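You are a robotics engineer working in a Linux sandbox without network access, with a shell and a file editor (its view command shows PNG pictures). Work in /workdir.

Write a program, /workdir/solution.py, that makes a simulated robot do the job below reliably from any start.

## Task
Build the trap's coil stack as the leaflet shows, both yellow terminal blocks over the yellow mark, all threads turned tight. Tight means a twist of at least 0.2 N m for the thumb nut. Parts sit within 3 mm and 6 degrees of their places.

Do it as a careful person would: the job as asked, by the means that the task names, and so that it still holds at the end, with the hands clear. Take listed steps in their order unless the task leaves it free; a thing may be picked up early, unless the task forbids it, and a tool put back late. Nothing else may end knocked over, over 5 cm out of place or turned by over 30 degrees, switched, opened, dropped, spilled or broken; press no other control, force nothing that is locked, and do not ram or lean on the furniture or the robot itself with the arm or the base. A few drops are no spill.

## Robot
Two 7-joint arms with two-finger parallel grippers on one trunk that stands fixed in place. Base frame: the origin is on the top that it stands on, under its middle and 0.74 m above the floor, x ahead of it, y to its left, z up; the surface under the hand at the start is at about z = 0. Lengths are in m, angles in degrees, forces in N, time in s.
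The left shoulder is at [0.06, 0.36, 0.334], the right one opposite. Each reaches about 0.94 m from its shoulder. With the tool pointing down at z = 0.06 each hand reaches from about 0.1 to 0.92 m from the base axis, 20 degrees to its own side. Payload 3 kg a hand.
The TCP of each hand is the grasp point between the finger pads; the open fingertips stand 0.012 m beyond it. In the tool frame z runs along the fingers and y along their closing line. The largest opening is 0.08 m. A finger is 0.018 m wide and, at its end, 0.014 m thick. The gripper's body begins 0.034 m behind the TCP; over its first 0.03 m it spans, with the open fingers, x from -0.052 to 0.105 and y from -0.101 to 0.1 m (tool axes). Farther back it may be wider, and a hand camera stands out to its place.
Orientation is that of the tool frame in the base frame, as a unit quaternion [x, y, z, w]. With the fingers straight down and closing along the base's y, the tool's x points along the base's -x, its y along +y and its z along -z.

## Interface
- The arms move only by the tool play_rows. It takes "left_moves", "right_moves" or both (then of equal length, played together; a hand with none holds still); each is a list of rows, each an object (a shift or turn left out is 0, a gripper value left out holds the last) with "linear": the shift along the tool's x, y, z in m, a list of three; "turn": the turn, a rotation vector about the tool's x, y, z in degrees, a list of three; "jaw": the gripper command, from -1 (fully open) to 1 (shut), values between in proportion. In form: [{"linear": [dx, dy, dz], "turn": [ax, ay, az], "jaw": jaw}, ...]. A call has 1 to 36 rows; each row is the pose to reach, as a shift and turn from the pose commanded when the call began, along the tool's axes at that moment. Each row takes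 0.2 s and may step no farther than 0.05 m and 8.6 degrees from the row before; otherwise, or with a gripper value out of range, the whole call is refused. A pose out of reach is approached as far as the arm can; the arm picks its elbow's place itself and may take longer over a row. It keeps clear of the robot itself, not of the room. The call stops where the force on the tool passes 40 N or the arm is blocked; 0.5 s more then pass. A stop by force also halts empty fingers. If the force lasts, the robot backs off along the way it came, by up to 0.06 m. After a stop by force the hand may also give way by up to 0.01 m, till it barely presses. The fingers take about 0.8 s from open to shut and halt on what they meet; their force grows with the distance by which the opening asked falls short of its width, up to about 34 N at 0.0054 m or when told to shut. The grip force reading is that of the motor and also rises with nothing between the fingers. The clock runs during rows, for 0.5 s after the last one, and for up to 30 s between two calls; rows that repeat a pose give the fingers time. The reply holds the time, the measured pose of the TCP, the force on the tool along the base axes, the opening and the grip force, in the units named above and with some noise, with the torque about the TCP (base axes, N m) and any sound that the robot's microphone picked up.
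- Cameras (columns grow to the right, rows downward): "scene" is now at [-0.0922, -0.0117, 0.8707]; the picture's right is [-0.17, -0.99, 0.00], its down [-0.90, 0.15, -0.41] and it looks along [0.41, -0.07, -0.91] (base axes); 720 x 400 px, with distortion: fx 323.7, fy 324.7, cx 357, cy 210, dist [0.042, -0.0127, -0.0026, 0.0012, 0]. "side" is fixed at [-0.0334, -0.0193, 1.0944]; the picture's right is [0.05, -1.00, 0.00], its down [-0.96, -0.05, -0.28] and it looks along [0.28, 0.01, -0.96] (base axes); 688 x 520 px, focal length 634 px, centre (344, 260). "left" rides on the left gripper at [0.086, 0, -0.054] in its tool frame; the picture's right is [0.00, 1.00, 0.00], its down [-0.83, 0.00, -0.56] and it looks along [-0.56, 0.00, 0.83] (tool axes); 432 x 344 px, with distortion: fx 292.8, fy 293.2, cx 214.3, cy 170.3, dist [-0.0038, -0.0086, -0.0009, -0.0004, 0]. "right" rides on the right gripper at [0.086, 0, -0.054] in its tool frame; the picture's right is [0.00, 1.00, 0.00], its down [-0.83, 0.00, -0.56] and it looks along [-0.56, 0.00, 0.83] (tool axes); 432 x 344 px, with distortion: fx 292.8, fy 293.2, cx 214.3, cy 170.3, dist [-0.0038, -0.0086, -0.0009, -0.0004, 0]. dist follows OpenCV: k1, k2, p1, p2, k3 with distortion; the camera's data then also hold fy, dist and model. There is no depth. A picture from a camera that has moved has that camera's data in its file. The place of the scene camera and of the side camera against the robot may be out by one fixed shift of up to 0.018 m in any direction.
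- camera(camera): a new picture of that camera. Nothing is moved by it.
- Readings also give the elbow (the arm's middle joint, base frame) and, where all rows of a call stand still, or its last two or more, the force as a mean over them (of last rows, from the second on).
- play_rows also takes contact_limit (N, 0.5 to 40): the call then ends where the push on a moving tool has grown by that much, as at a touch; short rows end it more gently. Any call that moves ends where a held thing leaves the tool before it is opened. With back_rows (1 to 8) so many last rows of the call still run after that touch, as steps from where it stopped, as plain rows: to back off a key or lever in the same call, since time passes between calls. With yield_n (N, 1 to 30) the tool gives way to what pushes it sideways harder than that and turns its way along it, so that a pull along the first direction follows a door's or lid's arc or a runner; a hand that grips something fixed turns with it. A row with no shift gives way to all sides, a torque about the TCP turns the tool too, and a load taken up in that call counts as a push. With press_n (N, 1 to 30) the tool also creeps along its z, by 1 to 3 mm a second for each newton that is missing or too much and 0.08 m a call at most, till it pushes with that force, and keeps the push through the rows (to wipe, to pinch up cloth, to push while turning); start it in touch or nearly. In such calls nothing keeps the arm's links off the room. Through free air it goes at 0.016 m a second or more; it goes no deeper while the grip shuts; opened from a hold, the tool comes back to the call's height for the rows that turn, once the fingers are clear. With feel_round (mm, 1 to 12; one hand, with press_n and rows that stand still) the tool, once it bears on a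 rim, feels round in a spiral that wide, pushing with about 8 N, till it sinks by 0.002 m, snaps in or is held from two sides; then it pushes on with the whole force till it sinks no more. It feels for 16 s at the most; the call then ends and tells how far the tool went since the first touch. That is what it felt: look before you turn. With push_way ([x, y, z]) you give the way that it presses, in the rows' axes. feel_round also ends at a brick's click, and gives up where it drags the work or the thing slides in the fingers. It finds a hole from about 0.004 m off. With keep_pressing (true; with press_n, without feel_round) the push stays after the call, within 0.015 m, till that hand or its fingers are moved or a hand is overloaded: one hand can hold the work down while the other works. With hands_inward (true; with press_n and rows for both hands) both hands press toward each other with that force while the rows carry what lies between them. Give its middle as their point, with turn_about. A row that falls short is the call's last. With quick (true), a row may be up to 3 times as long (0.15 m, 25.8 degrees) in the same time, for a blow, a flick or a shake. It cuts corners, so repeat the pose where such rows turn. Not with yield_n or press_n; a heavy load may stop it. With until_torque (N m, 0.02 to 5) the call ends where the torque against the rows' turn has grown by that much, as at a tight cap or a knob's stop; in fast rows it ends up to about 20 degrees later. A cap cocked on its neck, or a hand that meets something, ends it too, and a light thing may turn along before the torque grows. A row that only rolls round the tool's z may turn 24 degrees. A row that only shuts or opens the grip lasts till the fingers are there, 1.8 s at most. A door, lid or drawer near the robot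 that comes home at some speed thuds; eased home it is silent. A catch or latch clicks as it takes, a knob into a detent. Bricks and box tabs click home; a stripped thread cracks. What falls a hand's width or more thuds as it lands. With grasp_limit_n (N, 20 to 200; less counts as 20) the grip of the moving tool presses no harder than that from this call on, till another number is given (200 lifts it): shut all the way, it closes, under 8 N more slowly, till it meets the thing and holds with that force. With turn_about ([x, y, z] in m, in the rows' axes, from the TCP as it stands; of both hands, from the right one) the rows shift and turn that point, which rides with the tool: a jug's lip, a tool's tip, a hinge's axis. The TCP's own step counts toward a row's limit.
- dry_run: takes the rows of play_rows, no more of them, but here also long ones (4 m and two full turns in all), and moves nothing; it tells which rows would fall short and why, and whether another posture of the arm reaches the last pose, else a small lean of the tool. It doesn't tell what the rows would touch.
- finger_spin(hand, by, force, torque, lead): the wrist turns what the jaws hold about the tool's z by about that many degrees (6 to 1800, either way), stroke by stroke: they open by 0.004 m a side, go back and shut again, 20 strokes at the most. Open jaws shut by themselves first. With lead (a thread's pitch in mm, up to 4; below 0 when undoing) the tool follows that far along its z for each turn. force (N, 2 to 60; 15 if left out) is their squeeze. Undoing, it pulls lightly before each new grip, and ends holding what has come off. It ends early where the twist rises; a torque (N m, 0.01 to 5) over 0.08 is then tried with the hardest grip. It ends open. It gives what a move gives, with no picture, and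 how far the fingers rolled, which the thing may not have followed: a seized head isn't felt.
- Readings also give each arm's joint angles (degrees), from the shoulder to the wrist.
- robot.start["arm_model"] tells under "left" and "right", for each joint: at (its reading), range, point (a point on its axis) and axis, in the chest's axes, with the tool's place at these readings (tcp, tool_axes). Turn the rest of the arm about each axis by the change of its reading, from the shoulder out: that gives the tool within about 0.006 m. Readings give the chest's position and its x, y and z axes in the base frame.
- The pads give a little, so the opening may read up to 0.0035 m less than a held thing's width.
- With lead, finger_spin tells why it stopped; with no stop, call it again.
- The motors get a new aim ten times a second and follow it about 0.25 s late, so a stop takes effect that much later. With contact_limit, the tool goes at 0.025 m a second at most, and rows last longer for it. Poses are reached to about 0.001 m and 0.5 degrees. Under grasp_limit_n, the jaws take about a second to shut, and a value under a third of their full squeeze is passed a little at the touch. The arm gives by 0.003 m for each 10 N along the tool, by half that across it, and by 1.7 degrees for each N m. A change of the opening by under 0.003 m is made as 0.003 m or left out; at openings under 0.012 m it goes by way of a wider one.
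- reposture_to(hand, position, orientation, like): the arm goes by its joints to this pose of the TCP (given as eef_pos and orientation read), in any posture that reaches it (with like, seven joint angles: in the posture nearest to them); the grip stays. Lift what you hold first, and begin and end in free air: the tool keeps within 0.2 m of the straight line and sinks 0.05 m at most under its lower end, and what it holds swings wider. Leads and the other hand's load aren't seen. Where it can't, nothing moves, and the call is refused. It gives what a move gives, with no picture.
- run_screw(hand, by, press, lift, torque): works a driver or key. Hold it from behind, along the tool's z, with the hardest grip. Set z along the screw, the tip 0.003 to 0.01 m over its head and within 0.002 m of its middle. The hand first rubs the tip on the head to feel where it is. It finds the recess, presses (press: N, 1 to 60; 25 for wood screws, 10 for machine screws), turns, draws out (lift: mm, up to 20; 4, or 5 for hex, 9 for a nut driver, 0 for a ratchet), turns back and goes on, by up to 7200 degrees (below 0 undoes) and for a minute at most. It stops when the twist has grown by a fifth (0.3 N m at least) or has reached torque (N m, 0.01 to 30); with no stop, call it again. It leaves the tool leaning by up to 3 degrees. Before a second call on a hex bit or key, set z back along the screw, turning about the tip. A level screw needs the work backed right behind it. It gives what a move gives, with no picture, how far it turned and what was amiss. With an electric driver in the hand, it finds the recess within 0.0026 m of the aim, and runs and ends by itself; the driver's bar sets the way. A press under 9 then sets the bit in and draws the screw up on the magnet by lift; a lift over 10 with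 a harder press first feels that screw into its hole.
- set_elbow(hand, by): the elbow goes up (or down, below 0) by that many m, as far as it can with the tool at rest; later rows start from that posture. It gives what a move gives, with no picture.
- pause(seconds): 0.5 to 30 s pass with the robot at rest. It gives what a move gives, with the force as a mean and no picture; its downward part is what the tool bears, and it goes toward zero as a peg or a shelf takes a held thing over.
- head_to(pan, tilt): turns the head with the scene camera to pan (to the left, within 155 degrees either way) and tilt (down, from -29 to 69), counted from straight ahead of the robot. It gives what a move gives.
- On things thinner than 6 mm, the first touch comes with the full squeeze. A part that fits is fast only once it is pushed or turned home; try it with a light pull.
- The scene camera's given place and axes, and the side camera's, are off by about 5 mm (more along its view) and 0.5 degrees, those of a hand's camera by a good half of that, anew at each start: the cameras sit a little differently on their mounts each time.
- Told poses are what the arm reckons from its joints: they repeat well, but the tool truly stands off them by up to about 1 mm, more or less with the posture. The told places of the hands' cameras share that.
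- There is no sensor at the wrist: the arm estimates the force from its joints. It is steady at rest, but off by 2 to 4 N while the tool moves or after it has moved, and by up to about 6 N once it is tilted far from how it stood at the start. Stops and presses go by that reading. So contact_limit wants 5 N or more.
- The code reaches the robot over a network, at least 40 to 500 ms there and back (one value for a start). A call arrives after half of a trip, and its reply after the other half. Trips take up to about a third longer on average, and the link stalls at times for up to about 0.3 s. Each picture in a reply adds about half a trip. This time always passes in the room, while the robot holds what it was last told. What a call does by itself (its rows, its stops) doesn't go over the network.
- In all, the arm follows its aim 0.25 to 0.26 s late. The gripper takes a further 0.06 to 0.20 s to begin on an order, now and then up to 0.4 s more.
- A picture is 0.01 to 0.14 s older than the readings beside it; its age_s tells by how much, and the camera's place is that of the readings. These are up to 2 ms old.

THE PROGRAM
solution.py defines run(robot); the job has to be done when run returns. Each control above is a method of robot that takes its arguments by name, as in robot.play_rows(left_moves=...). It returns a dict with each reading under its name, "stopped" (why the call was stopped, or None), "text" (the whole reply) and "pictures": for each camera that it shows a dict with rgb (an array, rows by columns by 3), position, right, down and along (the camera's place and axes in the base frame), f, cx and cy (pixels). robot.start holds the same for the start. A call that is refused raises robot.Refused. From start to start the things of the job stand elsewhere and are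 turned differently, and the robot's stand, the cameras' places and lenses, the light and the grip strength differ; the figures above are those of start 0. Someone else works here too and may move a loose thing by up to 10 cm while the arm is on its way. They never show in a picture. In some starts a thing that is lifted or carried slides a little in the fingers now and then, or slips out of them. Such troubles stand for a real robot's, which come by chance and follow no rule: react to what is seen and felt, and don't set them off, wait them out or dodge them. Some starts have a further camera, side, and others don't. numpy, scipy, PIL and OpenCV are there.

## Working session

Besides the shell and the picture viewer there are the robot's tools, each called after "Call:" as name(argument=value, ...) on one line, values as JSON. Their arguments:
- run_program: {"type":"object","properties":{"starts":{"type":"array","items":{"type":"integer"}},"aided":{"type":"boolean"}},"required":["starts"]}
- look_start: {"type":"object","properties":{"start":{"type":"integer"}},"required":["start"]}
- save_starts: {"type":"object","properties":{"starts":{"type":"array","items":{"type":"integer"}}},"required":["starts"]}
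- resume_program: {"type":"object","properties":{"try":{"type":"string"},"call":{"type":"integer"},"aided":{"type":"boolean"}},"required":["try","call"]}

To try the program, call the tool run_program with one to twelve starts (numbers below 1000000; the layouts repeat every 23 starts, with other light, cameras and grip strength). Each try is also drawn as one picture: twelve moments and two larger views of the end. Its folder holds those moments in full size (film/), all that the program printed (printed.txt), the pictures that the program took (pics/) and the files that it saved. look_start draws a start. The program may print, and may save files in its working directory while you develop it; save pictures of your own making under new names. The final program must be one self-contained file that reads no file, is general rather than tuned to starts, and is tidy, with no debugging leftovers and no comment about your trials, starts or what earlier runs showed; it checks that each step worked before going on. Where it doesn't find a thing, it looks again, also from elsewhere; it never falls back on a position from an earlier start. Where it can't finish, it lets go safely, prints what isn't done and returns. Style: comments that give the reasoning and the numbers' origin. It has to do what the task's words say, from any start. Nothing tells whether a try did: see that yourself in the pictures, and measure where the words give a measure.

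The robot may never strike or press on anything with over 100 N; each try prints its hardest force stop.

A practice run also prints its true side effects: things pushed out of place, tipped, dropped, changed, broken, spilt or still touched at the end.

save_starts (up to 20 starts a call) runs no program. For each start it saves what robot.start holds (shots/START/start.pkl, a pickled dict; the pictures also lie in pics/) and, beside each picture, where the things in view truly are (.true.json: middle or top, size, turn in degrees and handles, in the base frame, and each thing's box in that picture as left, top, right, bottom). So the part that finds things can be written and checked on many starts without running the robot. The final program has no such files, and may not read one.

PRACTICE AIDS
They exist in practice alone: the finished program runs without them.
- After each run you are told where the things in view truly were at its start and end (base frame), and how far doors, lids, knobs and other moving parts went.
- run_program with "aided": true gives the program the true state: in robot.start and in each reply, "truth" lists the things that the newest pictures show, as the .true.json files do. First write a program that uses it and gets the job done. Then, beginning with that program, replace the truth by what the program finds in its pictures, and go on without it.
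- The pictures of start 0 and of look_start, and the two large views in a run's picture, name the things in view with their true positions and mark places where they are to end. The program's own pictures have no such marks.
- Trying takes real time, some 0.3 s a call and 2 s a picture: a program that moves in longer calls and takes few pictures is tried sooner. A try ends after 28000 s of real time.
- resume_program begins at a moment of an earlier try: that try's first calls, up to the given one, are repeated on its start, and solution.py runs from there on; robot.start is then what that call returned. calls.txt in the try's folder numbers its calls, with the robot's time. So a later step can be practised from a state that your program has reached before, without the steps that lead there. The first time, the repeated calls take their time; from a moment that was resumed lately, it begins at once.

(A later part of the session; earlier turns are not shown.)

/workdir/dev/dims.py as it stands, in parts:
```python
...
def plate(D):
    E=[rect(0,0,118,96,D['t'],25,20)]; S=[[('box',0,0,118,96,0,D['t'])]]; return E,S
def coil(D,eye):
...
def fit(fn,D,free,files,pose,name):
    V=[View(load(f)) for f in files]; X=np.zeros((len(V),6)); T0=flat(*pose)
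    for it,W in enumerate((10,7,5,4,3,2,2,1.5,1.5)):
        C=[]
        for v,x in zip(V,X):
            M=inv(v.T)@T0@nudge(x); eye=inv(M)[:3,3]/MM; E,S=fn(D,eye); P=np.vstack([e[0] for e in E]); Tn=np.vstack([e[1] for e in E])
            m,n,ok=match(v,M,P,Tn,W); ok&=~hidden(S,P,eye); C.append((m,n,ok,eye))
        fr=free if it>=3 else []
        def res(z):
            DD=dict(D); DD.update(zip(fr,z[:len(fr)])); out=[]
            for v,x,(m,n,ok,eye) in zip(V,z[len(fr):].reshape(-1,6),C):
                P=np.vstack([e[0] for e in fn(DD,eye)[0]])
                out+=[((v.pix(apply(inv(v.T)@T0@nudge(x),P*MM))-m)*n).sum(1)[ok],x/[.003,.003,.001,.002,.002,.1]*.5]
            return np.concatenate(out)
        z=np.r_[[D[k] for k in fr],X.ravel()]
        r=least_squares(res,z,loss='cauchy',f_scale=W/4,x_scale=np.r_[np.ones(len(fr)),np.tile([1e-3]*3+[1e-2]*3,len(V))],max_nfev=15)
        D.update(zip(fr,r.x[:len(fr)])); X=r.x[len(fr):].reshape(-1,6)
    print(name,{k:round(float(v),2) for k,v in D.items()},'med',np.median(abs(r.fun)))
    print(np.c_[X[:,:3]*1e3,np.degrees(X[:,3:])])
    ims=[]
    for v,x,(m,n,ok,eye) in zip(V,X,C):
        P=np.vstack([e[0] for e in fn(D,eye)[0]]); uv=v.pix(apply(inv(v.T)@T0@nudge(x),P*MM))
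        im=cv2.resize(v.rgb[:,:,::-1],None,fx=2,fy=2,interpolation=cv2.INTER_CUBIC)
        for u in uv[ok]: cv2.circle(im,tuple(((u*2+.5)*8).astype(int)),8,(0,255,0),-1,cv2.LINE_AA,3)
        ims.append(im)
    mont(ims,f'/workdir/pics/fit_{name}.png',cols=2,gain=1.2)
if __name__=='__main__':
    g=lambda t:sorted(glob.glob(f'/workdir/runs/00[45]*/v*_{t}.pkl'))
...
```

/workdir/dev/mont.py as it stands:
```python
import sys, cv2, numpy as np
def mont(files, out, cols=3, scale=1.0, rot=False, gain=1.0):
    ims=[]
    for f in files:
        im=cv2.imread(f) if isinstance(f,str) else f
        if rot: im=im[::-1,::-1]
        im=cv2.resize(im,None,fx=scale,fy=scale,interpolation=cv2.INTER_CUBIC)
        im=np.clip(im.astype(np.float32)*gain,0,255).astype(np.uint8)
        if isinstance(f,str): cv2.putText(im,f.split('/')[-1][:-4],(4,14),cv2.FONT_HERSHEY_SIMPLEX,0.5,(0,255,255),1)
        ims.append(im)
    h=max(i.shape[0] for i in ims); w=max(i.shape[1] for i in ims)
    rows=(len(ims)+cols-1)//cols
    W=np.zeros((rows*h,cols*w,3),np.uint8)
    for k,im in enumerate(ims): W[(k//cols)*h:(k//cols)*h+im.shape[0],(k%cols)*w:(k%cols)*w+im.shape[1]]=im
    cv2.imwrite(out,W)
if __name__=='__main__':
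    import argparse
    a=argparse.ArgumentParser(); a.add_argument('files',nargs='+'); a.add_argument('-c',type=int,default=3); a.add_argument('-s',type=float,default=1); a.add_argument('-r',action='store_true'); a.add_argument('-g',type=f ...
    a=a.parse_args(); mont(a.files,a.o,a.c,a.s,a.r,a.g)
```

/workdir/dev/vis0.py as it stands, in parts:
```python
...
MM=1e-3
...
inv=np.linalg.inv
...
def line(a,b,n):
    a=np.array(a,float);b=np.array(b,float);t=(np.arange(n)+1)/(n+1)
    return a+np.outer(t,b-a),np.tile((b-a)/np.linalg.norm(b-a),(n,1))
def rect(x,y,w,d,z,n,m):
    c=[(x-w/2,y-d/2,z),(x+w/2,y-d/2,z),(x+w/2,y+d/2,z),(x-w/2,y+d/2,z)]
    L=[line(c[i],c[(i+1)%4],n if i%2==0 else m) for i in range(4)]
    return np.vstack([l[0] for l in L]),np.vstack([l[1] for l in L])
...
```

```bash
cd /workdir; R=runs/006_start0; cut -c1-200 $R/printed.txt | head -110 | grep -v "^left_\|^right_\|^chest"; python3 dev/mont.py $R/v0*.png -c 5 -s 0.9 -g 1.2 -o pics/a.png
```

```text
rep left dt=2.0 rt=1.4 maxdq=35 err=[-0.4  0.4 -0.6] ang=[ 0.23  0.23 -0.23] dq=[ 0.4  0.1 -0.3 -0.1 -0.3  0.   0.1] q=[ -5. -39.  -1. 148.  -1.  71.  -6.] stop=None
time_s: 2.0
head pan, tilt: [-9.8, 65.6]
rep right dt=1.3 rt=1.0 maxdq=11 err=[ 0.2  0.3 -0.4] ang=[ 0.23 -0.23 -0.11] dq=[-0.4 -0.   0.3  0.2  0.4 -0.3 -0.2] q=[  8. -38.   2. 150.   1.  68.   9.] stop=None
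rep right dt=3.9 rt=2.8 maxdq=124 err=[ 0.1 -0.4  0.2] ang=[-0.05 -0.25  0.22] dq=[-2.  -0.2  2.   0.1  0.3  0.4 -0.4] q=[  41.  -17.   11.  163.   94.   19. -115.] stop=None
move right t=8.7 rt=1.8 err=[-0.7  0.1 -0.3] ang=[ 0.09  0.21 -0.39] F=[0.6, -0.1, 0.6] gap=0.0799 gf=0.2 q=[36.7, -1.0, 13.4, 157.1, 118.5, 20.5, -143.9] stop=None pics=[]
move right t=10.4 rt=0.9 err=[0.  0.1 0.5] ang=[-0.07  0.08  0.02] F=[0.8, 0.6, -0.3] gap=0.0799 gf=0.0 q=[38.7, -17.1, 13.6, 162.9, 93.7, 20.2, -114.2] stop=None pics=[]
rep right dt=3.0 rt=2.3 maxdq=78 err=[-0.2  0.4 -0.4] ang=[ 0.14 -0.09  0.2 ] dq=[ 0.5 -1.6  0.8  1.6 -6.6 -0.8  7.2] q=[ 108.  -41.  -64.  157.  128.  -16. -173.] stop=None
move right t=15.0 rt=1.9 err=[ 0.4 -1.1  0.2] ang=[-0.36  0.06 -0.11] F=[0.5, 0.5, 1.2] gap=0.0799 gf=0.0 q=[118.4, -12.7, -78.2, 161.4, 121.9, 14.1, -162.2] stop=None pics=[]
move right t=16.5 rt=1.1 err=[-0.1 -0.4  0.9] ang=[ 0.07 -0.08 -0.02] F=[1.1, -0.4, -1.0] gap=0.0799 gf=0.2 q=[108.9, -43.6, -63.4, 159.0, 120.0, -18.7, -164.2] stop=None pics=[]
REFUSED it found no way there; nothing moved
rep right dt=4.0 rt=3.1 maxdq=119 err=[ 0.3 -0.  -0.5] ang=[ 0.12 -0.08  0.08] dq=[ 0.2  0.1 -0.3  0.   0.  -0.2 -0.1] q=[ 17.  -8.   4. 149.   1.  38. -69.] stop=None
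move right t=22.2 rt=2.0 err=[-0.4 -0.4  0.8] ang=[-0.12  0.16 -0.  ] F=[-0.4, 1.4, 1.8] gap=0.0799 gf=0.0 q=[17.5, 12.6, 3.3, 150.2, -3.1, 17.4, -66.3] stop=None pics=[]
move right t=24.0 rt=1.3 err=[-0.5  0.4 -0.7] ang=[ 0.16 -0.16  0.16] F=[1.8, 0.1, 1.4] gap=0.0799 gf=0.0 q=[16.6, -7.8, 4.9, 149.7, 0.9, 38.1, -69.2] stop=None pics=[]
rep right dt=2.3 rt=1.8 maxdq=55 err=[-0.4  0.2  0.4] ang=[-0.27 -0.13  0.17] dq=[ 0.2 -0.1 -0.1  0.1 -0.2 -0.2  0. ] q=[  10.  -11.    2.  156.   56.   37. -115.] stop=None
move right t=28.1 rt=1.8 err=[-0.4  0.1 -0.4] ang=[ 0.2   0.2  -0.23] F=[0.7, -0.3, -0.4] gap=0.0799 gf=0.1 q=[11.7, 13.3, 2.3, 149.1, 83.4, 28.7, -144.6] stop=None pics=[]
move right t=30.6 rt=1.7 err=[1.6 0.6 0. ] ang=[0. 0. 0.] F=[0.7, 1.2, 0.4] gap=0.0799 gf=0.0 q=[10.4, -11.0, 0.8, 155.5, 55.8, 37.0, -114.7] stop=None pics=[]
rep right dt=2.7 rt=2.1 maxdq=46 err=[ 0.  -0.2  0. ] ang=[-0.23 -0.04 -0.11] dq=[ 2.7 -0.1 -2.7  0.1  0.3 -0.1 -0.1] q=[   9.   10.    4.  124.   13.   75. -161.] stop=None
move right t=35.1 rt=2.1 err=[ 0.1  0.7 -0.1] ang=[ 0.24 -0.06 -0.13] F=[0.4, 1.1, 1.2] gap=0.0799 gf=0.0 q=[11.0, 25.6, 3.1, 125.1, 14.4, 59.1, -164.6] stop=None pics=[]
move right t=36.8 rt=1.2 err=[-0.3 -0.2  0.1] ang=[-0.03 -0.25  0.  ] F=[0.8, -0.3, -0.1] gap=0.0799 gf=0.0 q=[9.6, 10.2, 3.8, 124.3, 13.2, 74.8, -161.2] stop=None pics=[]
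rep right dt=6.7 rt=5.2 maxdq=239 err=[-0.1  0.5  0.2] ang=[-0.16  0.16 -0.1 ] dq=[ 0.2  0.  -0.1 -0.2 -0.1  0.2  0.2] q=[ 13.  -8.   7. 150.   2.  38.  78.] stop=None
move right t=45.3 rt=1.9 err=[ 0.2 -0.5 -0.2] ang=[ 0.18 -0.17 -0.1 ] F=[1.6, 0.0, 1.1] gap=0.0799 gf=0.0 q=[12.5, 12.7, 6.0, 150.5, -3.5, 16.7, 81.8] stop=None pics=[]
move right t=47.0 rt=1.2 err=[-0.3  0.1  0.1] ang=[ 0.1  -0.06 -0.  ] F=[1.4, 1.2, 0.4] gap=0.0799 gf=0.1 q=[11.7, -8.1, 7.7, 150.0, 2.4, 37.8, 77.6] stop=None pics=[]
rep right dt=2.8 rt=2.3 maxdq=79 err=[-0.2 -0.5  0.3] ang=[ 0.18  0.04 -0.27] dq=[-0.1  0.   0.  -0.   0.2  0.   0. ] q=[  1.  13.  -2. 120.  -0.  72.  -1.] stop=None
move right t=51.9 rt=2.2 err=[-0.8 -0.3  2.9] ang=[0.05 0.76 0.22] F=[1.0, 0.6, 0.1] gap=0.0799 gf=0.0 q=[0.4, 34.5, -1.3, 119.3, 0.5, 51.1, -1.5] stop=stopped in row 7 (right hand): the force on the 
move right t=54.2 rt=1.6 err=[-0.7  0.   0.4] ang=[0. 0. 0.] F=[1.5, 0.5, 0.5] gap=0.0799 gf=0.0 q=[0.6, 12.9, -1.6, 119.6, 0.0, 72.4, -1.2] stop=None pics=[]
rep right dt=3.1 rt=2.8 maxdq=94 err=[ 0.2 -0.   0. ] ang=[-0.13  0.02 -0.13] dq=[-0.1 -1.1  1.1  1.2  7.3 -0.7 -5.9] q=[-70. -22.  65. 159. -64.  -4.  93.] stop=None
move right t=59.3 rt=2.2 err=[-0.6  0.5  0.3] ang=[-0.03 -0.01 -0.09] F=[3.2, -0.6, 2.7] gap=0.0799 gf=0.1 q=[-114.4, -47.8, 123.0, 157.7, -16.7, -32.2, 73.3] stop=None pics=[]
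move right t=61.3 rt=1.3 err=[ 0.5 -0.7 -0.2] ang=[0.11 0.12 0.16] F=[2.4, -0.1, 1.0] gap=0.0799 gf=0.0 q=[-68.3, -24.3, 70.8, 164.5, -20.4, -6.6, 57.9] stop=None pics=[]
rep right dt=3.8 rt=3.3 maxdq=103 err=[-0.2  0.3  0.1] ang=[-0.11 -0.23  0.  ] dq=[-4.1 -0.1  4.2  0.1  0.1 -0.   0.1] q=[ 35.  -3.  12. 152.   1.  31.  46.] stop=None
move right t=66.1 rt=1.5 err=[0.1 0.1 0. ] ang=[0.   0.34 0.  ] F=[0.6, 0.0, 0.6] gap=0.0799 gf=0.0 q=[30.9, -2.8, 16.1, 151.6, 1.9, 31.4, 45.4] stop=None pics=[]
move right t=67.1 rt=0.8 err=[-0.1  0.1  0. ] ang=[-0.11 -0.23  0.  ] F=[0.6, -0.1, 0.1] gap=0.0799 gf=0.0 q=[30.9, -2.9, 16.2, 151.8, 1.2, 31.0, 46.1] stop=None pics=[]
move right t=68.1 rt=0.8 err=[-0.3 -0.7 -0.2] ang=[0.34 0.11 0.  ] F=[0.3, 0.7, 0.8] gap=0.0799 gf=0.1 q=[30.9, -3.0, 16.1, 152.0, 2.2, 30.8, 45.1] stop=None pics=[]
move right t=69.1 rt=0.7 err=[ 0.1  0.6 -0.1] ang=[-0.23  0.23  0.  ] F=[0.0, 0.0, 0.7] gap=0.0799 gf=0.0 q=[30.9, -2.7, 16.2, 151.4, 1.4, 31.5, 45.9] stop=None pics=[]
move right t=70.1 rt=0.8 err=[-0.3 -0.5  0. ] ang=[ 0.23 -0.34  0.  ] F=[0.3, -0.2, 0.8] gap=0.0799 gf=0.0 q=[30.9, -3.1, 16.2, 152.2, 1.4, 30.4, 45.9] stop=None pics=[]
move right t=71.0 rt=0.8 err=[ 0.3 -0.2  0.7] ang=[-0.34  0.23  0.  ] F=[-0.1, 1.0, 0.6] gap=0.0799 gf=0.1 q=[30.4, 2.2, 16.1, 151.8, -1.5, 26.4, 47.9] stop=None pics=[]
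move right t=72.0 rt=1.3 err=[ 0.4 -0.3 -0.8] ang=[ 0.23  0.11 -0.11] F=[-0.6, 0.9, 1.4] gap=0.0799 gf=0.0 q=[30.4, 2.3, 16.1, 152.1, -0.9, 25.6, 47.4] stop=None pics=[]
move right t=73.0 rt=0.8 err=[-0.1  0.3  0.8] ang=[ 0.11 -0.34  0.  ] F=[-0.3, 1.2, 0.5] gap=0.0799 gf=0.1 q=[30.5, 2.0, 16.1, 152.3, -1.8, 25.4, 48.2] stop=None pics=[]
move right t=74.0 rt=0.7 err=[0.  0.5 0. ] ang=[-0.23  0.23  0.  ] F=[-0.5, 0.8, -0.1] gap=0.0799 gf=0.0 q=[30.5, 2.4, 16.1, 151.8, -1.6, 26.3, 48.0] stop=None pics=[]
move right t=75.0 rt=0.8 err=[ 0.2 -0.1 -0.5] ang=[ 0.23  0.11 -0.11] F=[0.0, 0.5, 0.3] gap=0.0799 gf=0.1 q=[30.3, 2.3, 16.1, 152.0, -0.9, 25.7, 47.3] stop=None pics=[]
move right t=75.9 rt=0.8 err=[-0.4 -0.2 -0.1] ang=[-0.23 -0.23  0.11] F=[0.2, 0.1, 1.1] gap=0.0799 gf=0.0 q=[30.5, 2.3, 16.0, 152.0, -2.0, 25.9, 48.3] stop=None pics=[]
move right t=76.9 rt=0.8 err=[ 0.  -0.6  0. ] ang=[-0.23 -0.11  0.  ] F=[-0.2, 0.4, 1.2] gap=0.0799 gf=0.0 q=[30.4, 2.4, 16.0, 151.9, -2.0, 25.9, 48.1] stop=None pics=[]
move right t=77.8 rt=1.4 err=[-0.1  0.5 -0.2] ang=[0.34 0.34 0.  ] F=[0.1, -0.1, 0.5] gap=0.0799 gf=0.0 q=[30.3, 2.4, 16.2, 151.9, -0.4, 25.7, 46.8] stop=None pics=[]
move right t=78.8 rt=0.7 err=[0.2 0.7 1. ] ang=[-0.23 -0.23  0.11] F=[-0.3, -0.3, 0.8] gap=0.0799 gf=0.1 q=[30.5, 2.2, 16.1, 151.8, -2.0, 26.1, 48.3] stop=None pics=[]
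move right t=79.8 rt=0.8 err=[-0.1 -0.8 -0.6] ang=[ 0.34 -0.23  0.  ] F=[0.0, -0.4, 1.0] gap=0.0799 gf=0.0 q=[30.4, 2.2, 16.1, 152.4, -1.3, 25.1, 47.6] stop=None pics=[]
move right t=82.4 rt=1.8 err=[0.3 0.2 0.2] ang=[-0.11  0.34  0.  ] F=[0.2, 0.3, 1.3] gap=0.0799 gf=0.1 q=[30.4, 2.3, 16.2, 151.8, -1.0, 26.3, 47.4] stop=None pics=[]
move right t=83.4 rt=1.4 err=[0.  0.5 0. ] ang=[-0.23 -0.11  0.  ] F=[-0.2, 1.5, 1.6] gap=0.0799 gf=0.0 q=[30.5, 2.8, 16.1, 152.0, -2.3, 25.4, 48.6] stop=None pics=[]
move right t=84.3 rt=0.7 err=[-0.5 -0.9 -0.4] ang=[ 0.34 -0.23  0.  ] F=[0.3, 1.2, 1.1] gap=0.0799 gf=0.0 q=[30.3, 3.1, 16.0, 152.5, -2.0, 24.2, 48.1] stop=None pics=[]
move right t=85.3 rt=0.7 err=[0.2 0.4 0.7] ang=[-0.11  0.34  0.  ] F=[-0.3, 0.7, 1.4] gap=0.0799 gf=0.0 q=[30.4, 3.8, 16.0, 151.8, -2.1, 24.8, 48.2] stop=None pics=[]
move right t=86.6 rt=1.1 err=[-0.2 -0.4 -0.1] ang=[0.23 0.   0.  ] F=[1.0, 0.9, 0.6] gap=0.0799 gf=0.2 q=[35.1, -15.0, 11.7, 148.1, 4.4, 46.6, 43.5] stop=None pics=[]
rep right dt=5.1 rt=3.9 maxdq=174 err=[ 0.2 -0.   0. ] ang=[0.06 0.   0.13] dq=[ 1.7  0.2 -1.6  0.1 -0.7 -0.4  0.5] q=[  33.  -32.   12.  155.   31.   72. -131.] stop=None
move right t=93.1 rt=1.6 err=[ 0.2 -0.1 -0.1] ang=[0.06 0.   0.13] F=[1.3, -1.2, 0.1] gap=0.0799 gf=0.0 q=[35.0, -31.6, 10.5, 155.2, 30.1, 71.3, -130.4] stop=None pics=[]
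rep right dt=2.0 rt=1.5 maxdq=29 err=[-0.1 -0.   0.1] ang=[ 0.16 -0.31  0.22] dq=[ 1.  -0.2 -0.9  0.1 -0.2 -0.3 -0.1] q=[  19.  -14.    7.  137.   38.  101. -144.] stop=None
move right t=96.4 rt=1.1 err=[-0.1 -0.   0. ] ang=[-0.26  0.34 -0.29] F=[0.6, 0.5, 1.0] gap=0.0799 gf=0.1 q=[19.6, -13.6, 5.6, 137.4, 37.6, 100.5, -143.4] stop=None pics=[]
no ik [ 0.12363172 -0.21413642  0.31067383]
rep right dt=5.0 rt=4.3 maxdq=152 err=[ 0.1 -0.4  0. ] ang=[ 0.23  0.   -0.23] dq=[-0.5 -0.   0.2 -0.   0.4 -0.  -0.2] q=[  8. -38.   2. 150.   1.  68.   9.] stop=None
rep left dt=4.1 rt=3.0 maxdq=125 err=[-0.2 -0.3 -0.1] ang=[-0.28 -0.03 -0.08] dq=[ 2.   0.  -1.8  0.3 -0.6 -0.7  0.5] q=[  33.  -32.   12.  155.   31.   72. -131.] stop=None
move left t=106.8 rt=1.6 err=[-0.3 -0.4 -0.1] ang=[ 0.23 -0.2  -0.09] F=[0.7, -2.3, 0.6] gap=0.0799 gf=0.1 q=[35.2, -31.6, 10.5, 155.2, 29.8, 71.2, -130.0] stop=None pics=[]
rep left dt=2.4 rt=1.6 maxdq=41 err=[ 0.4  0.  -0.4] ang=[0.13 0.14 0.1 ] dq=[-0.4 -0.1  0.3 -0.1  0.1  0.2  0.1] q=[   3.  -64.   38.  167.   71.   83. -106.] stop=None
move left t=110.6 rt=1.0 err=[-0.6  0.1  0.3] ang=[0.16 0.03 0.03] F=[0.4, -2.3, -0.5] gap=0.0799 gf=0.0 q=[2.7, -64.3, 38.3, 166.7, 70.9, 82.8, -105.8] stop=None pics=[]
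rep left dt=6.5 rt=4.5 maxdq=218 err=[-0.5  0.3  0. ] ang=[ 0.26 -0.15  0.09] dq=[-0.5 -0.1  0.5  0.2 -0.1  0.2  0.1] q=[  16.  -21.  -56.  164. -147.  -26.   72.] stop=None
move left t=118.4 rt=1.5 err=[-0.4 -0.5 78.5] ang=[-0.3   0.02  0.01] F=[-0.9, -1.5, 0.6] gap=0.0799 gf=0.0 q=[48.0, -23.4, -96.2, 166.7, -138.7, -13.3, 50.7] stop=None pics=[]
move left t=120.0 rt=1.0 err=[ 1.   0.2 -0.5] ang=[0.08 0.   0.17] F=[-0.7, -1.1, -2.1] gap=0.0799 gf=0.0 q=[14.7, -20.4, -54.9, 164.2, -144.5, -25.9, 69.0] stop=None pics=[]
rep left dt=6.2 rt=4.4 maxdq=224 err=[-0.2  0.1  0.2] ang=[ 0.05 -0.01  0.02] dq=[-0.3 -0.   0.3  0.1  0.1  0.1 -0.1] q=[ -17.  -23.    4.  162.   19.   63. -155.] stop=None
move left t=128.1 rt=2.0 err=[ 0.2 -0.1 -0.4] ang=[ 0.01  0.07 -0.04] F=[-1.9, -2.2, -0.1] gap=0.0799 gf=0.1 q=[-13.8, 4.1, 4.6, 162.9, 27.9, 36.4, -165.2] stop=None pics=[]
move left t=130.1 rt=1.1 err=[-0.8  0.1  0.6] ang=[ 0.09 -0.2   0.02] F=[0.7, -2.1, -1.3] gap=0.0799 gf=0.2 q=[-16.9, -23.5, 4.5, 162.3, 18.9, 63.4, -154.9] stop=None pics=[]
rep left dt=2.5 rt=1.8 maxdq=58 err=[-0.1 -0.3  0.1] ang=[ 0.01 -0.05 -0.23] dq=[ 0.4  0.8 -0.3 -0.  -0.5 -0.8  0.1] q=[  -8.  -61.   61.  169.   77.   84. -133.] stop=None
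move left t=134.4 rt=1.2 err=[-0.4  0.2  0.5] ang=[ 0.04 -0.13  0.26] F=[-1.7, -1.9, -0.1] gap=0.0799 gf=0.1 q=[-26.6, -47.2, 93.8, 167.3, 99.9, 68.6, -148.8] stop=None pics=[]
move left t=136.1 rt=1.0 err=[ 0.8 -0.3 -0.9] ang=[ 0.07 -0.09  0.11] F=[-0.6, -1.5, -1.9] gap=0.0799 gf=0.0 q=[-6.7, -59.9, 60.0, 169.5, 76.1, 81.9, -132.4] stop=None pics=[]
rep left dt=2.6 rt=1.8 maxdq=64 err=[ 0.2  0.1 -0.3] ang=[ 0.03 -0.    0.09] dq=[ 2.9 -0.1 -2.8  0.   0.1  0.   0. ] q=[  3.   1.  74. 145.  67.  18. -95.] stop=None
move left t=140.5 rt=1.1 err=[-0.2  0.2  0.1] ang=[ 0.05 -0.03  0.03] F=[0.1, -2.4, -0.3] gap=0.0799 gf=0.0 q=[15.0, 42.1, 61.7, 142.5, 53.0, -16.1, -103.2] stop=None pics=[]
move left t=142.9 rt=1.4 err=[-0.4  0.   0.5] ang=[-0.02  0.03  0.06] F=[0.5, -1.7, -2.1] gap=0.0799 gf=0.2 q=[10.3, -25.8, 59.3, 142.7, 67.6, 44.8, -86.5] stop=None pics=[]
rep left dt=3.2 rt=2.8 maxdq=54 err=[ 0.  -0.8  0.7] ang=[ 0.11 -0.17 -0.16] dq=[ 0.1 -0.1  0.  -0.1  0.  -0.  -0.2] q=[  -2.   -5.    5.  134.   49.   46. -100.] stop=None
move left t=148.5 rt=1.4 err=[-0.1  0.9 -0.5] ang=[0.2  0.16 0.26] F=[-0.6, -2.1, 0.4] gap=0.0799 gf=0.2 q=[-0.7, 2.9, 5.4, 135.9, 56.0, 39.2, -109.3] stop=None pics=[]
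```

View /workdir/pics/a.png

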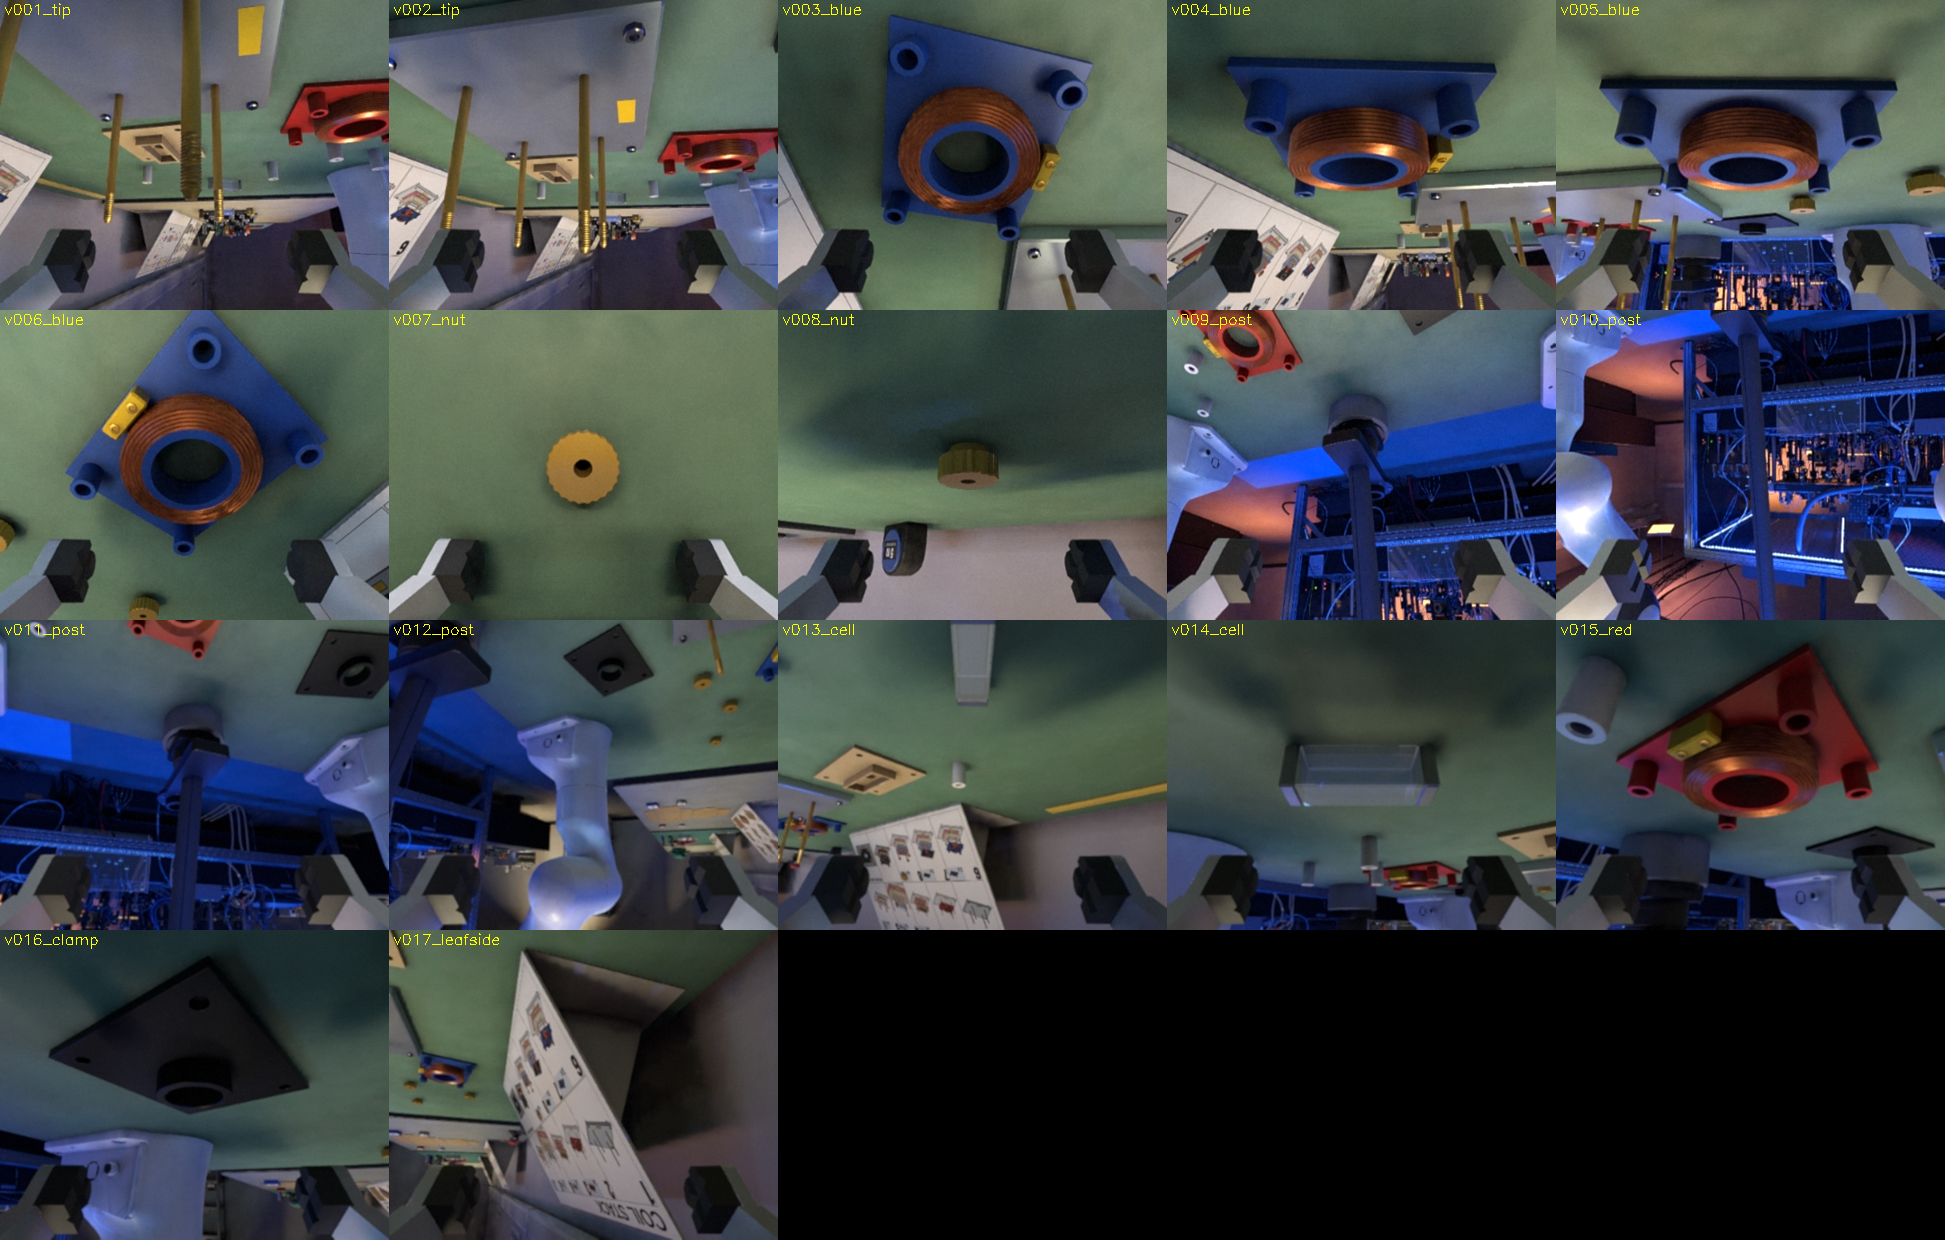

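```bash
cd /workdir; R=runs/006_start0; python3 - <<'EOF'
import sys; sys.path.insert(0,'/workdir/dev')
from mont import *
R='/workdir/runs/006_start0/'
def crop(f,x,y,w,h,s): return cv2.resize(cv2.imread(R+f)[y:y+h,x:x+w],None,fx=s,fy=s,interpolation=cv2.INTER_CUBIC)
mont([crop('v001_tip.png',170,130,100,125,5),crop('v008_nut.png',160,110,100,125,5),crop('v004_blue.png',230,50,160,200,3.125),crop('v007_nut.png',165,110,100,125,5),crop('v014_cell.png',110,90,200,250,2.5),crop('v016_clamp.png',130,20,160,200,3.125)],'/workdir/pics/a.png',cols=3,gain=1.6)
EOF
```

```text
(no output)
```

View /workdir/pics/a.png

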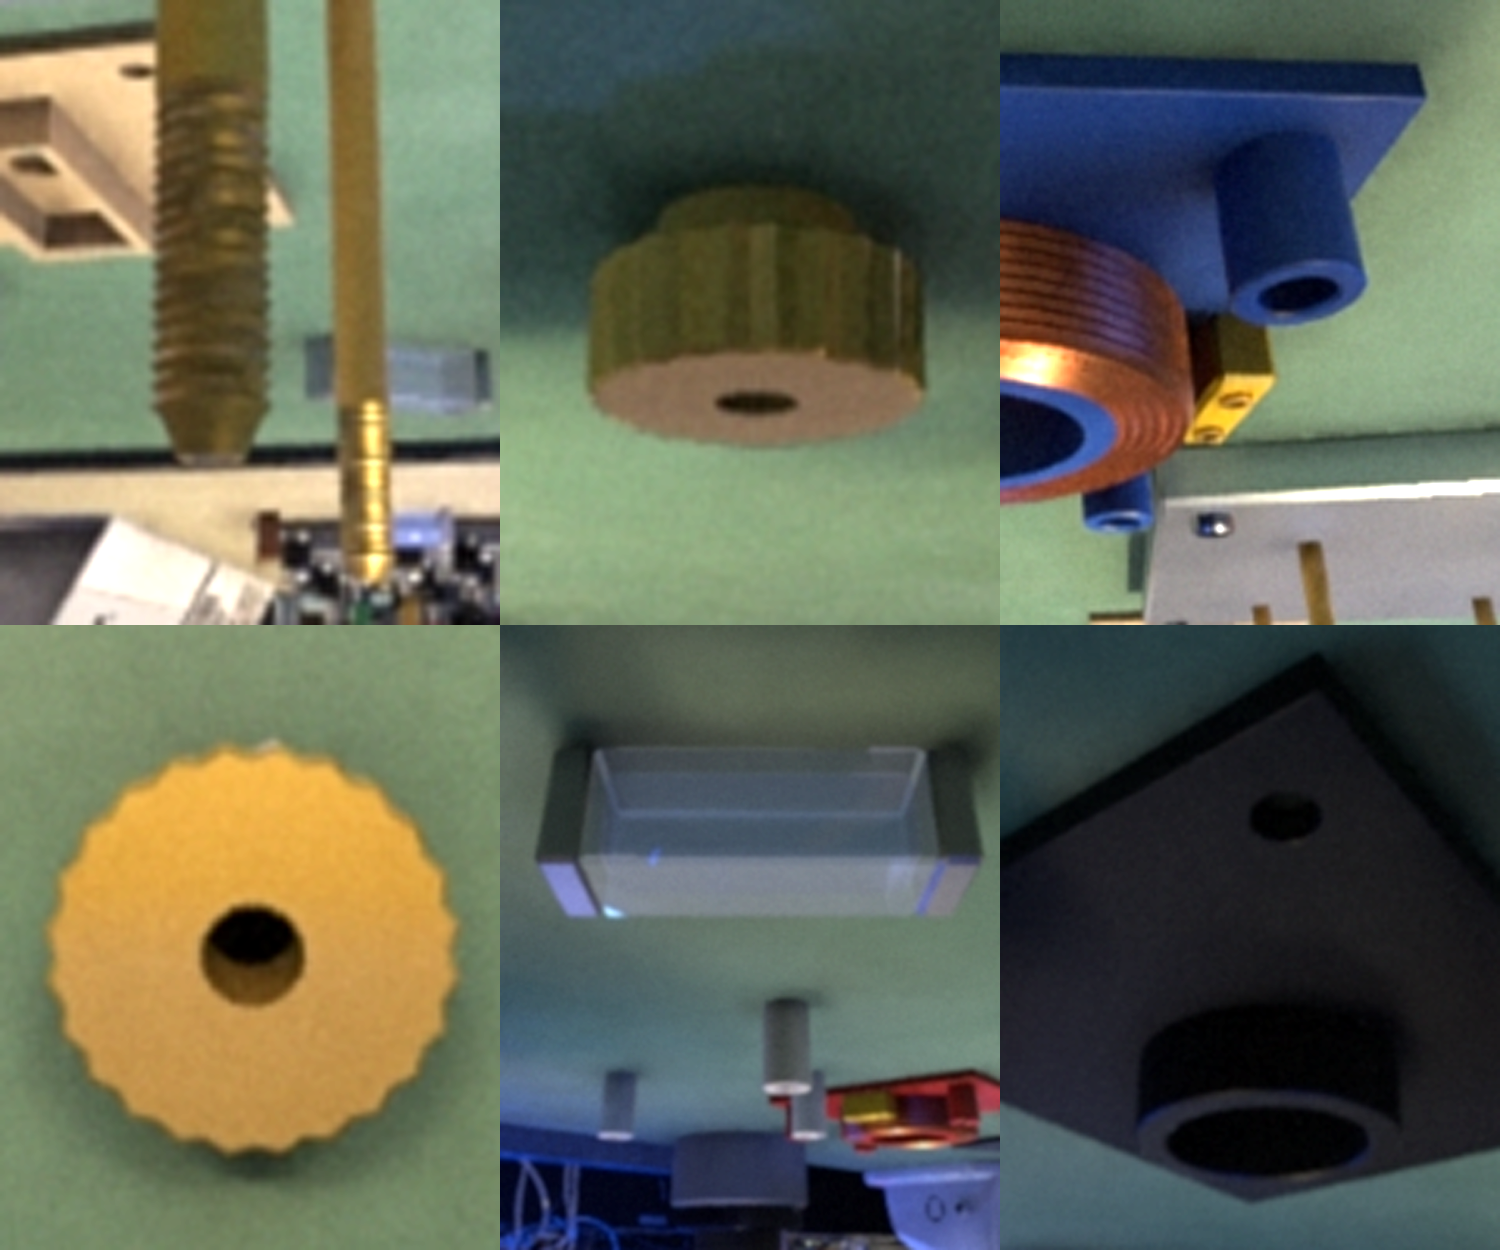

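```bash
cd /workdir; python3 - <<'EOF'
s=open('dev/dims.py').read()
s=s.replace("x/[.003,.003,.001,.002,.002,.1]*.5","x/[.01,.01,.01,.004,.004,.1]*.2")
s=s.replace("r=least_squares(res,z,loss","r=least_squares(res,z,bounds=(z-np.r_[np.ones(len(fr)),np.ones(X.size)],z+1),loss")
s=s.replace("E=[rect(0,0,118,96,D['t'],25,20)]","E=[rect(0,0,118,96,D['t'],25,20),rect(0,0,118,96,0,25,20) if OBL else rect(0,0,1,1,1,25,20)]")
s=s.replace("eye=inv(M)[:3,3]/MM; E,S","eye=inv(M)[:3,3]/MM; global OBL; OBL=np.hypot(*eye[:2])>1.6*eye[2]; E,S")
s=s.replace("                P=np.vstack([e[0] for e in fn(DD","                global OBL; OBL=np.hypot(*eye[:2])>1.6*eye[2]; P=np.vstack([e[0] for e in fn(DD")
s=s.replace("        P=np.vstack([e[0] for e in fn(D,eye)[0]]); uv","        OBL=np.hypot(*eye[:2])>1.6*eye[2]; P=np.vstack([e[0] for e in fn(D,eye)[0]]); uv")
s=s[:s.index("if __name__")]+'''
def cell(D,eye):
    E=[rect(0,0,70,22,22,20,6),rect(0,0,70,22,0,20,6),line((D['c'],-11,22),(D['c'],11,22),8),line((-D['c'],-11,22),(-D['c'],11,22),8)]
    return E,[[('box',0,0,70,22,0,22)]]
if __name__=='__main__':
    g=lambda t:sorted(glob.glob(f'/workdir/runs/00[456]*/v*_{t}.pkl'))
    fit(cradle,dict(t=5,hx=47,hy=36,rh=3.5,ow=80,od=32,iw=72,id=24,h=16,rc=8),['t','hx','hy','rh','ow','od','iw','id','rc'],g('cradle'),(.3955,.139,0.002,-87),'cradle')
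    fit(clamp,dict(t=5,hx=47,hy=36,rh=3.5,ro=21,ri=17,h=19),['t','hx','hy','rh','ro','ri'],[g('clamp')[i] for i in (1,3,4)],(.18,-.159,0,-74),'clamp')
    D=dict(t=5,hx=47,hy=36,rh=4,ro=7,rw=36,hw=22,rb=25,hb=22,ri=20.5,ty=-43,tw=26,td=9,th=17)
    fit(coil,dict(D),list(D),g('blue'),(.46,-.211,-0.001,-102),'blue')
    D=dict(w=180,d=150,h=12,my=-59.5,mw=34,md=12,hx=47,hy=36,r=3,top=105,rt=1.8)
    fit(base,D,['w','d','my','mw','md','r','top'],g('base')+g('tip'),(.3504,-.051,0,-90),'base')
    fit(cell,dict(c=29),['c'],g('cell'),(.329,.37,0.002,140),'cell')
'''
s=s.replace("for it,W in enumerate((10,7,5,4,3,2,2,1.5,1.5)):","for it,W in enumerate((12,9,7,5,4,3,2,2,1.5,1.5)):")
open('dev/dims.py','w').write(s)
EOF
time python3 dev/dims.py; python3 dev/mont.py pics/fit_base.png -c 1 -s 0.6 -o pics/a.png;
```

```text
cradle {'t': 5.11, 'hx': 46.95, 'hy': 35.96, 'rh': 3.45, 'ow': 79.37, 'od': 31.62, 'iw': 70.53, 'id': 22.78, 'h': 16.0, 'rc': 7.81} med 0.15322447805402245
[[-0.184  0.796  1.43   0.126 -0.092 -0.141]
 [ 0.744  1.991  1.746 -0.252 -0.159 -0.051]
 [ 0.687  1.964  1.419  0.046 -0.1   -0.044]
 [-0.482  1.318  1.488 -0.114  0.01  -0.112]
 [-1.906  1.932  0.514 -0.007 -0.058 -0.18 ]
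 [ 0.71   0.777  1.189  0.144 -0.06  -0.126]]
clamp {'t': 4.63, 'hx': 46.98, 'hy': 36.04, 'rh': 3.78, 'ro': 20.4, 'ri': 16.43, 'h': 19.0} med 0.17457929450107482
[[-0.766  2.059 -3.63  -0.034  0.051 -0.022]
 [-0.59   0.977 -3.385 -0.138  0.075  0.044]
 [-1.199  2.246  2.806  0.1   -0.012  0.203]]
blue {'t': 4.96, 'hx': 47.02, 'hy': 36.05, 'rh': 4.11, 'ro': 6.89, 'rw': 36.22, 'hw': 22.21, 'rb': 25.62, 'hb': 22.21, 'ri': 20.82, 'ty': -43.39, 'tw': 26.11, 'td': 8.38, 'th': 16.32} med 0.20425334640544407
[[ 0.073  2.943 -2.327  0.105  0.038 -0.441]
 [ 0.057  0.658 -3.124  0.16  -0.083 -0.327]
 [-3.296  0.012 -2.169  0.167  0.085 -0.517]
 [-3.819  0.323 -0.227 -0.086 -0.021 -0.427]
 [-1.562 -4.605  0.208  0.073  0.006 -0.49 ]
 [ 2.44   1.025 -1.694 -0.107  0.087 -0.409]]
base {'w': 180.23, 'd': 149.79, 'h': 12.0, 'my': -59.28, 'mw': 34.3, 'md': 12.19, 'hx': 47.0, 'hy': 36.0, 'r': 2.82, 'top': 106.34, 'rt': 1.8} med 0.21089942064359363
[[ 0.744  2.676 -3.171  0.301 -0.014 -0.304]
 [ 0.179  0.909 -6.158  0.274 -0.27  -0.359]
 [ 0.353  2.487 -2.778  0.193 -0.023 -0.352]
 [-2.868  2.265 -2.581  0.163  0.041 -0.432]
 [-3.729 -0.468 -2.007  0.157  0.08  -0.458]
 [ 1.844 -1.16  -2.965 -0.23  -0.011 -0.298]
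 [-5.079  0.962 -1.917  0.171  1.206 -0.452]
 [-4.029  0.94  -0.247 -0.134  0.057 -0.412]]
cell {'c': 29.69} med 0.1612348415069921
[[ -6.458  -6.262  -9.459 -12.446   9.193  -1.498]
 [ -1.4    -0.551  -1.946  -0.093  -0.181  -0.019]
 [ -0.681  -0.536  -0.959  -0.006   0.448  -0.031]
 [ -0.981  -1.373  -4.492  -3.204   0.066   0.293]
 [  0.873  -0.015  -0.225   0.052  -1.15   -0.102]
 [  0.312   2.791  -1.735   1.658  -0.144  -0.214]]
real	0m59.351s
user	1m26.180s
sys	0m0.337s
```

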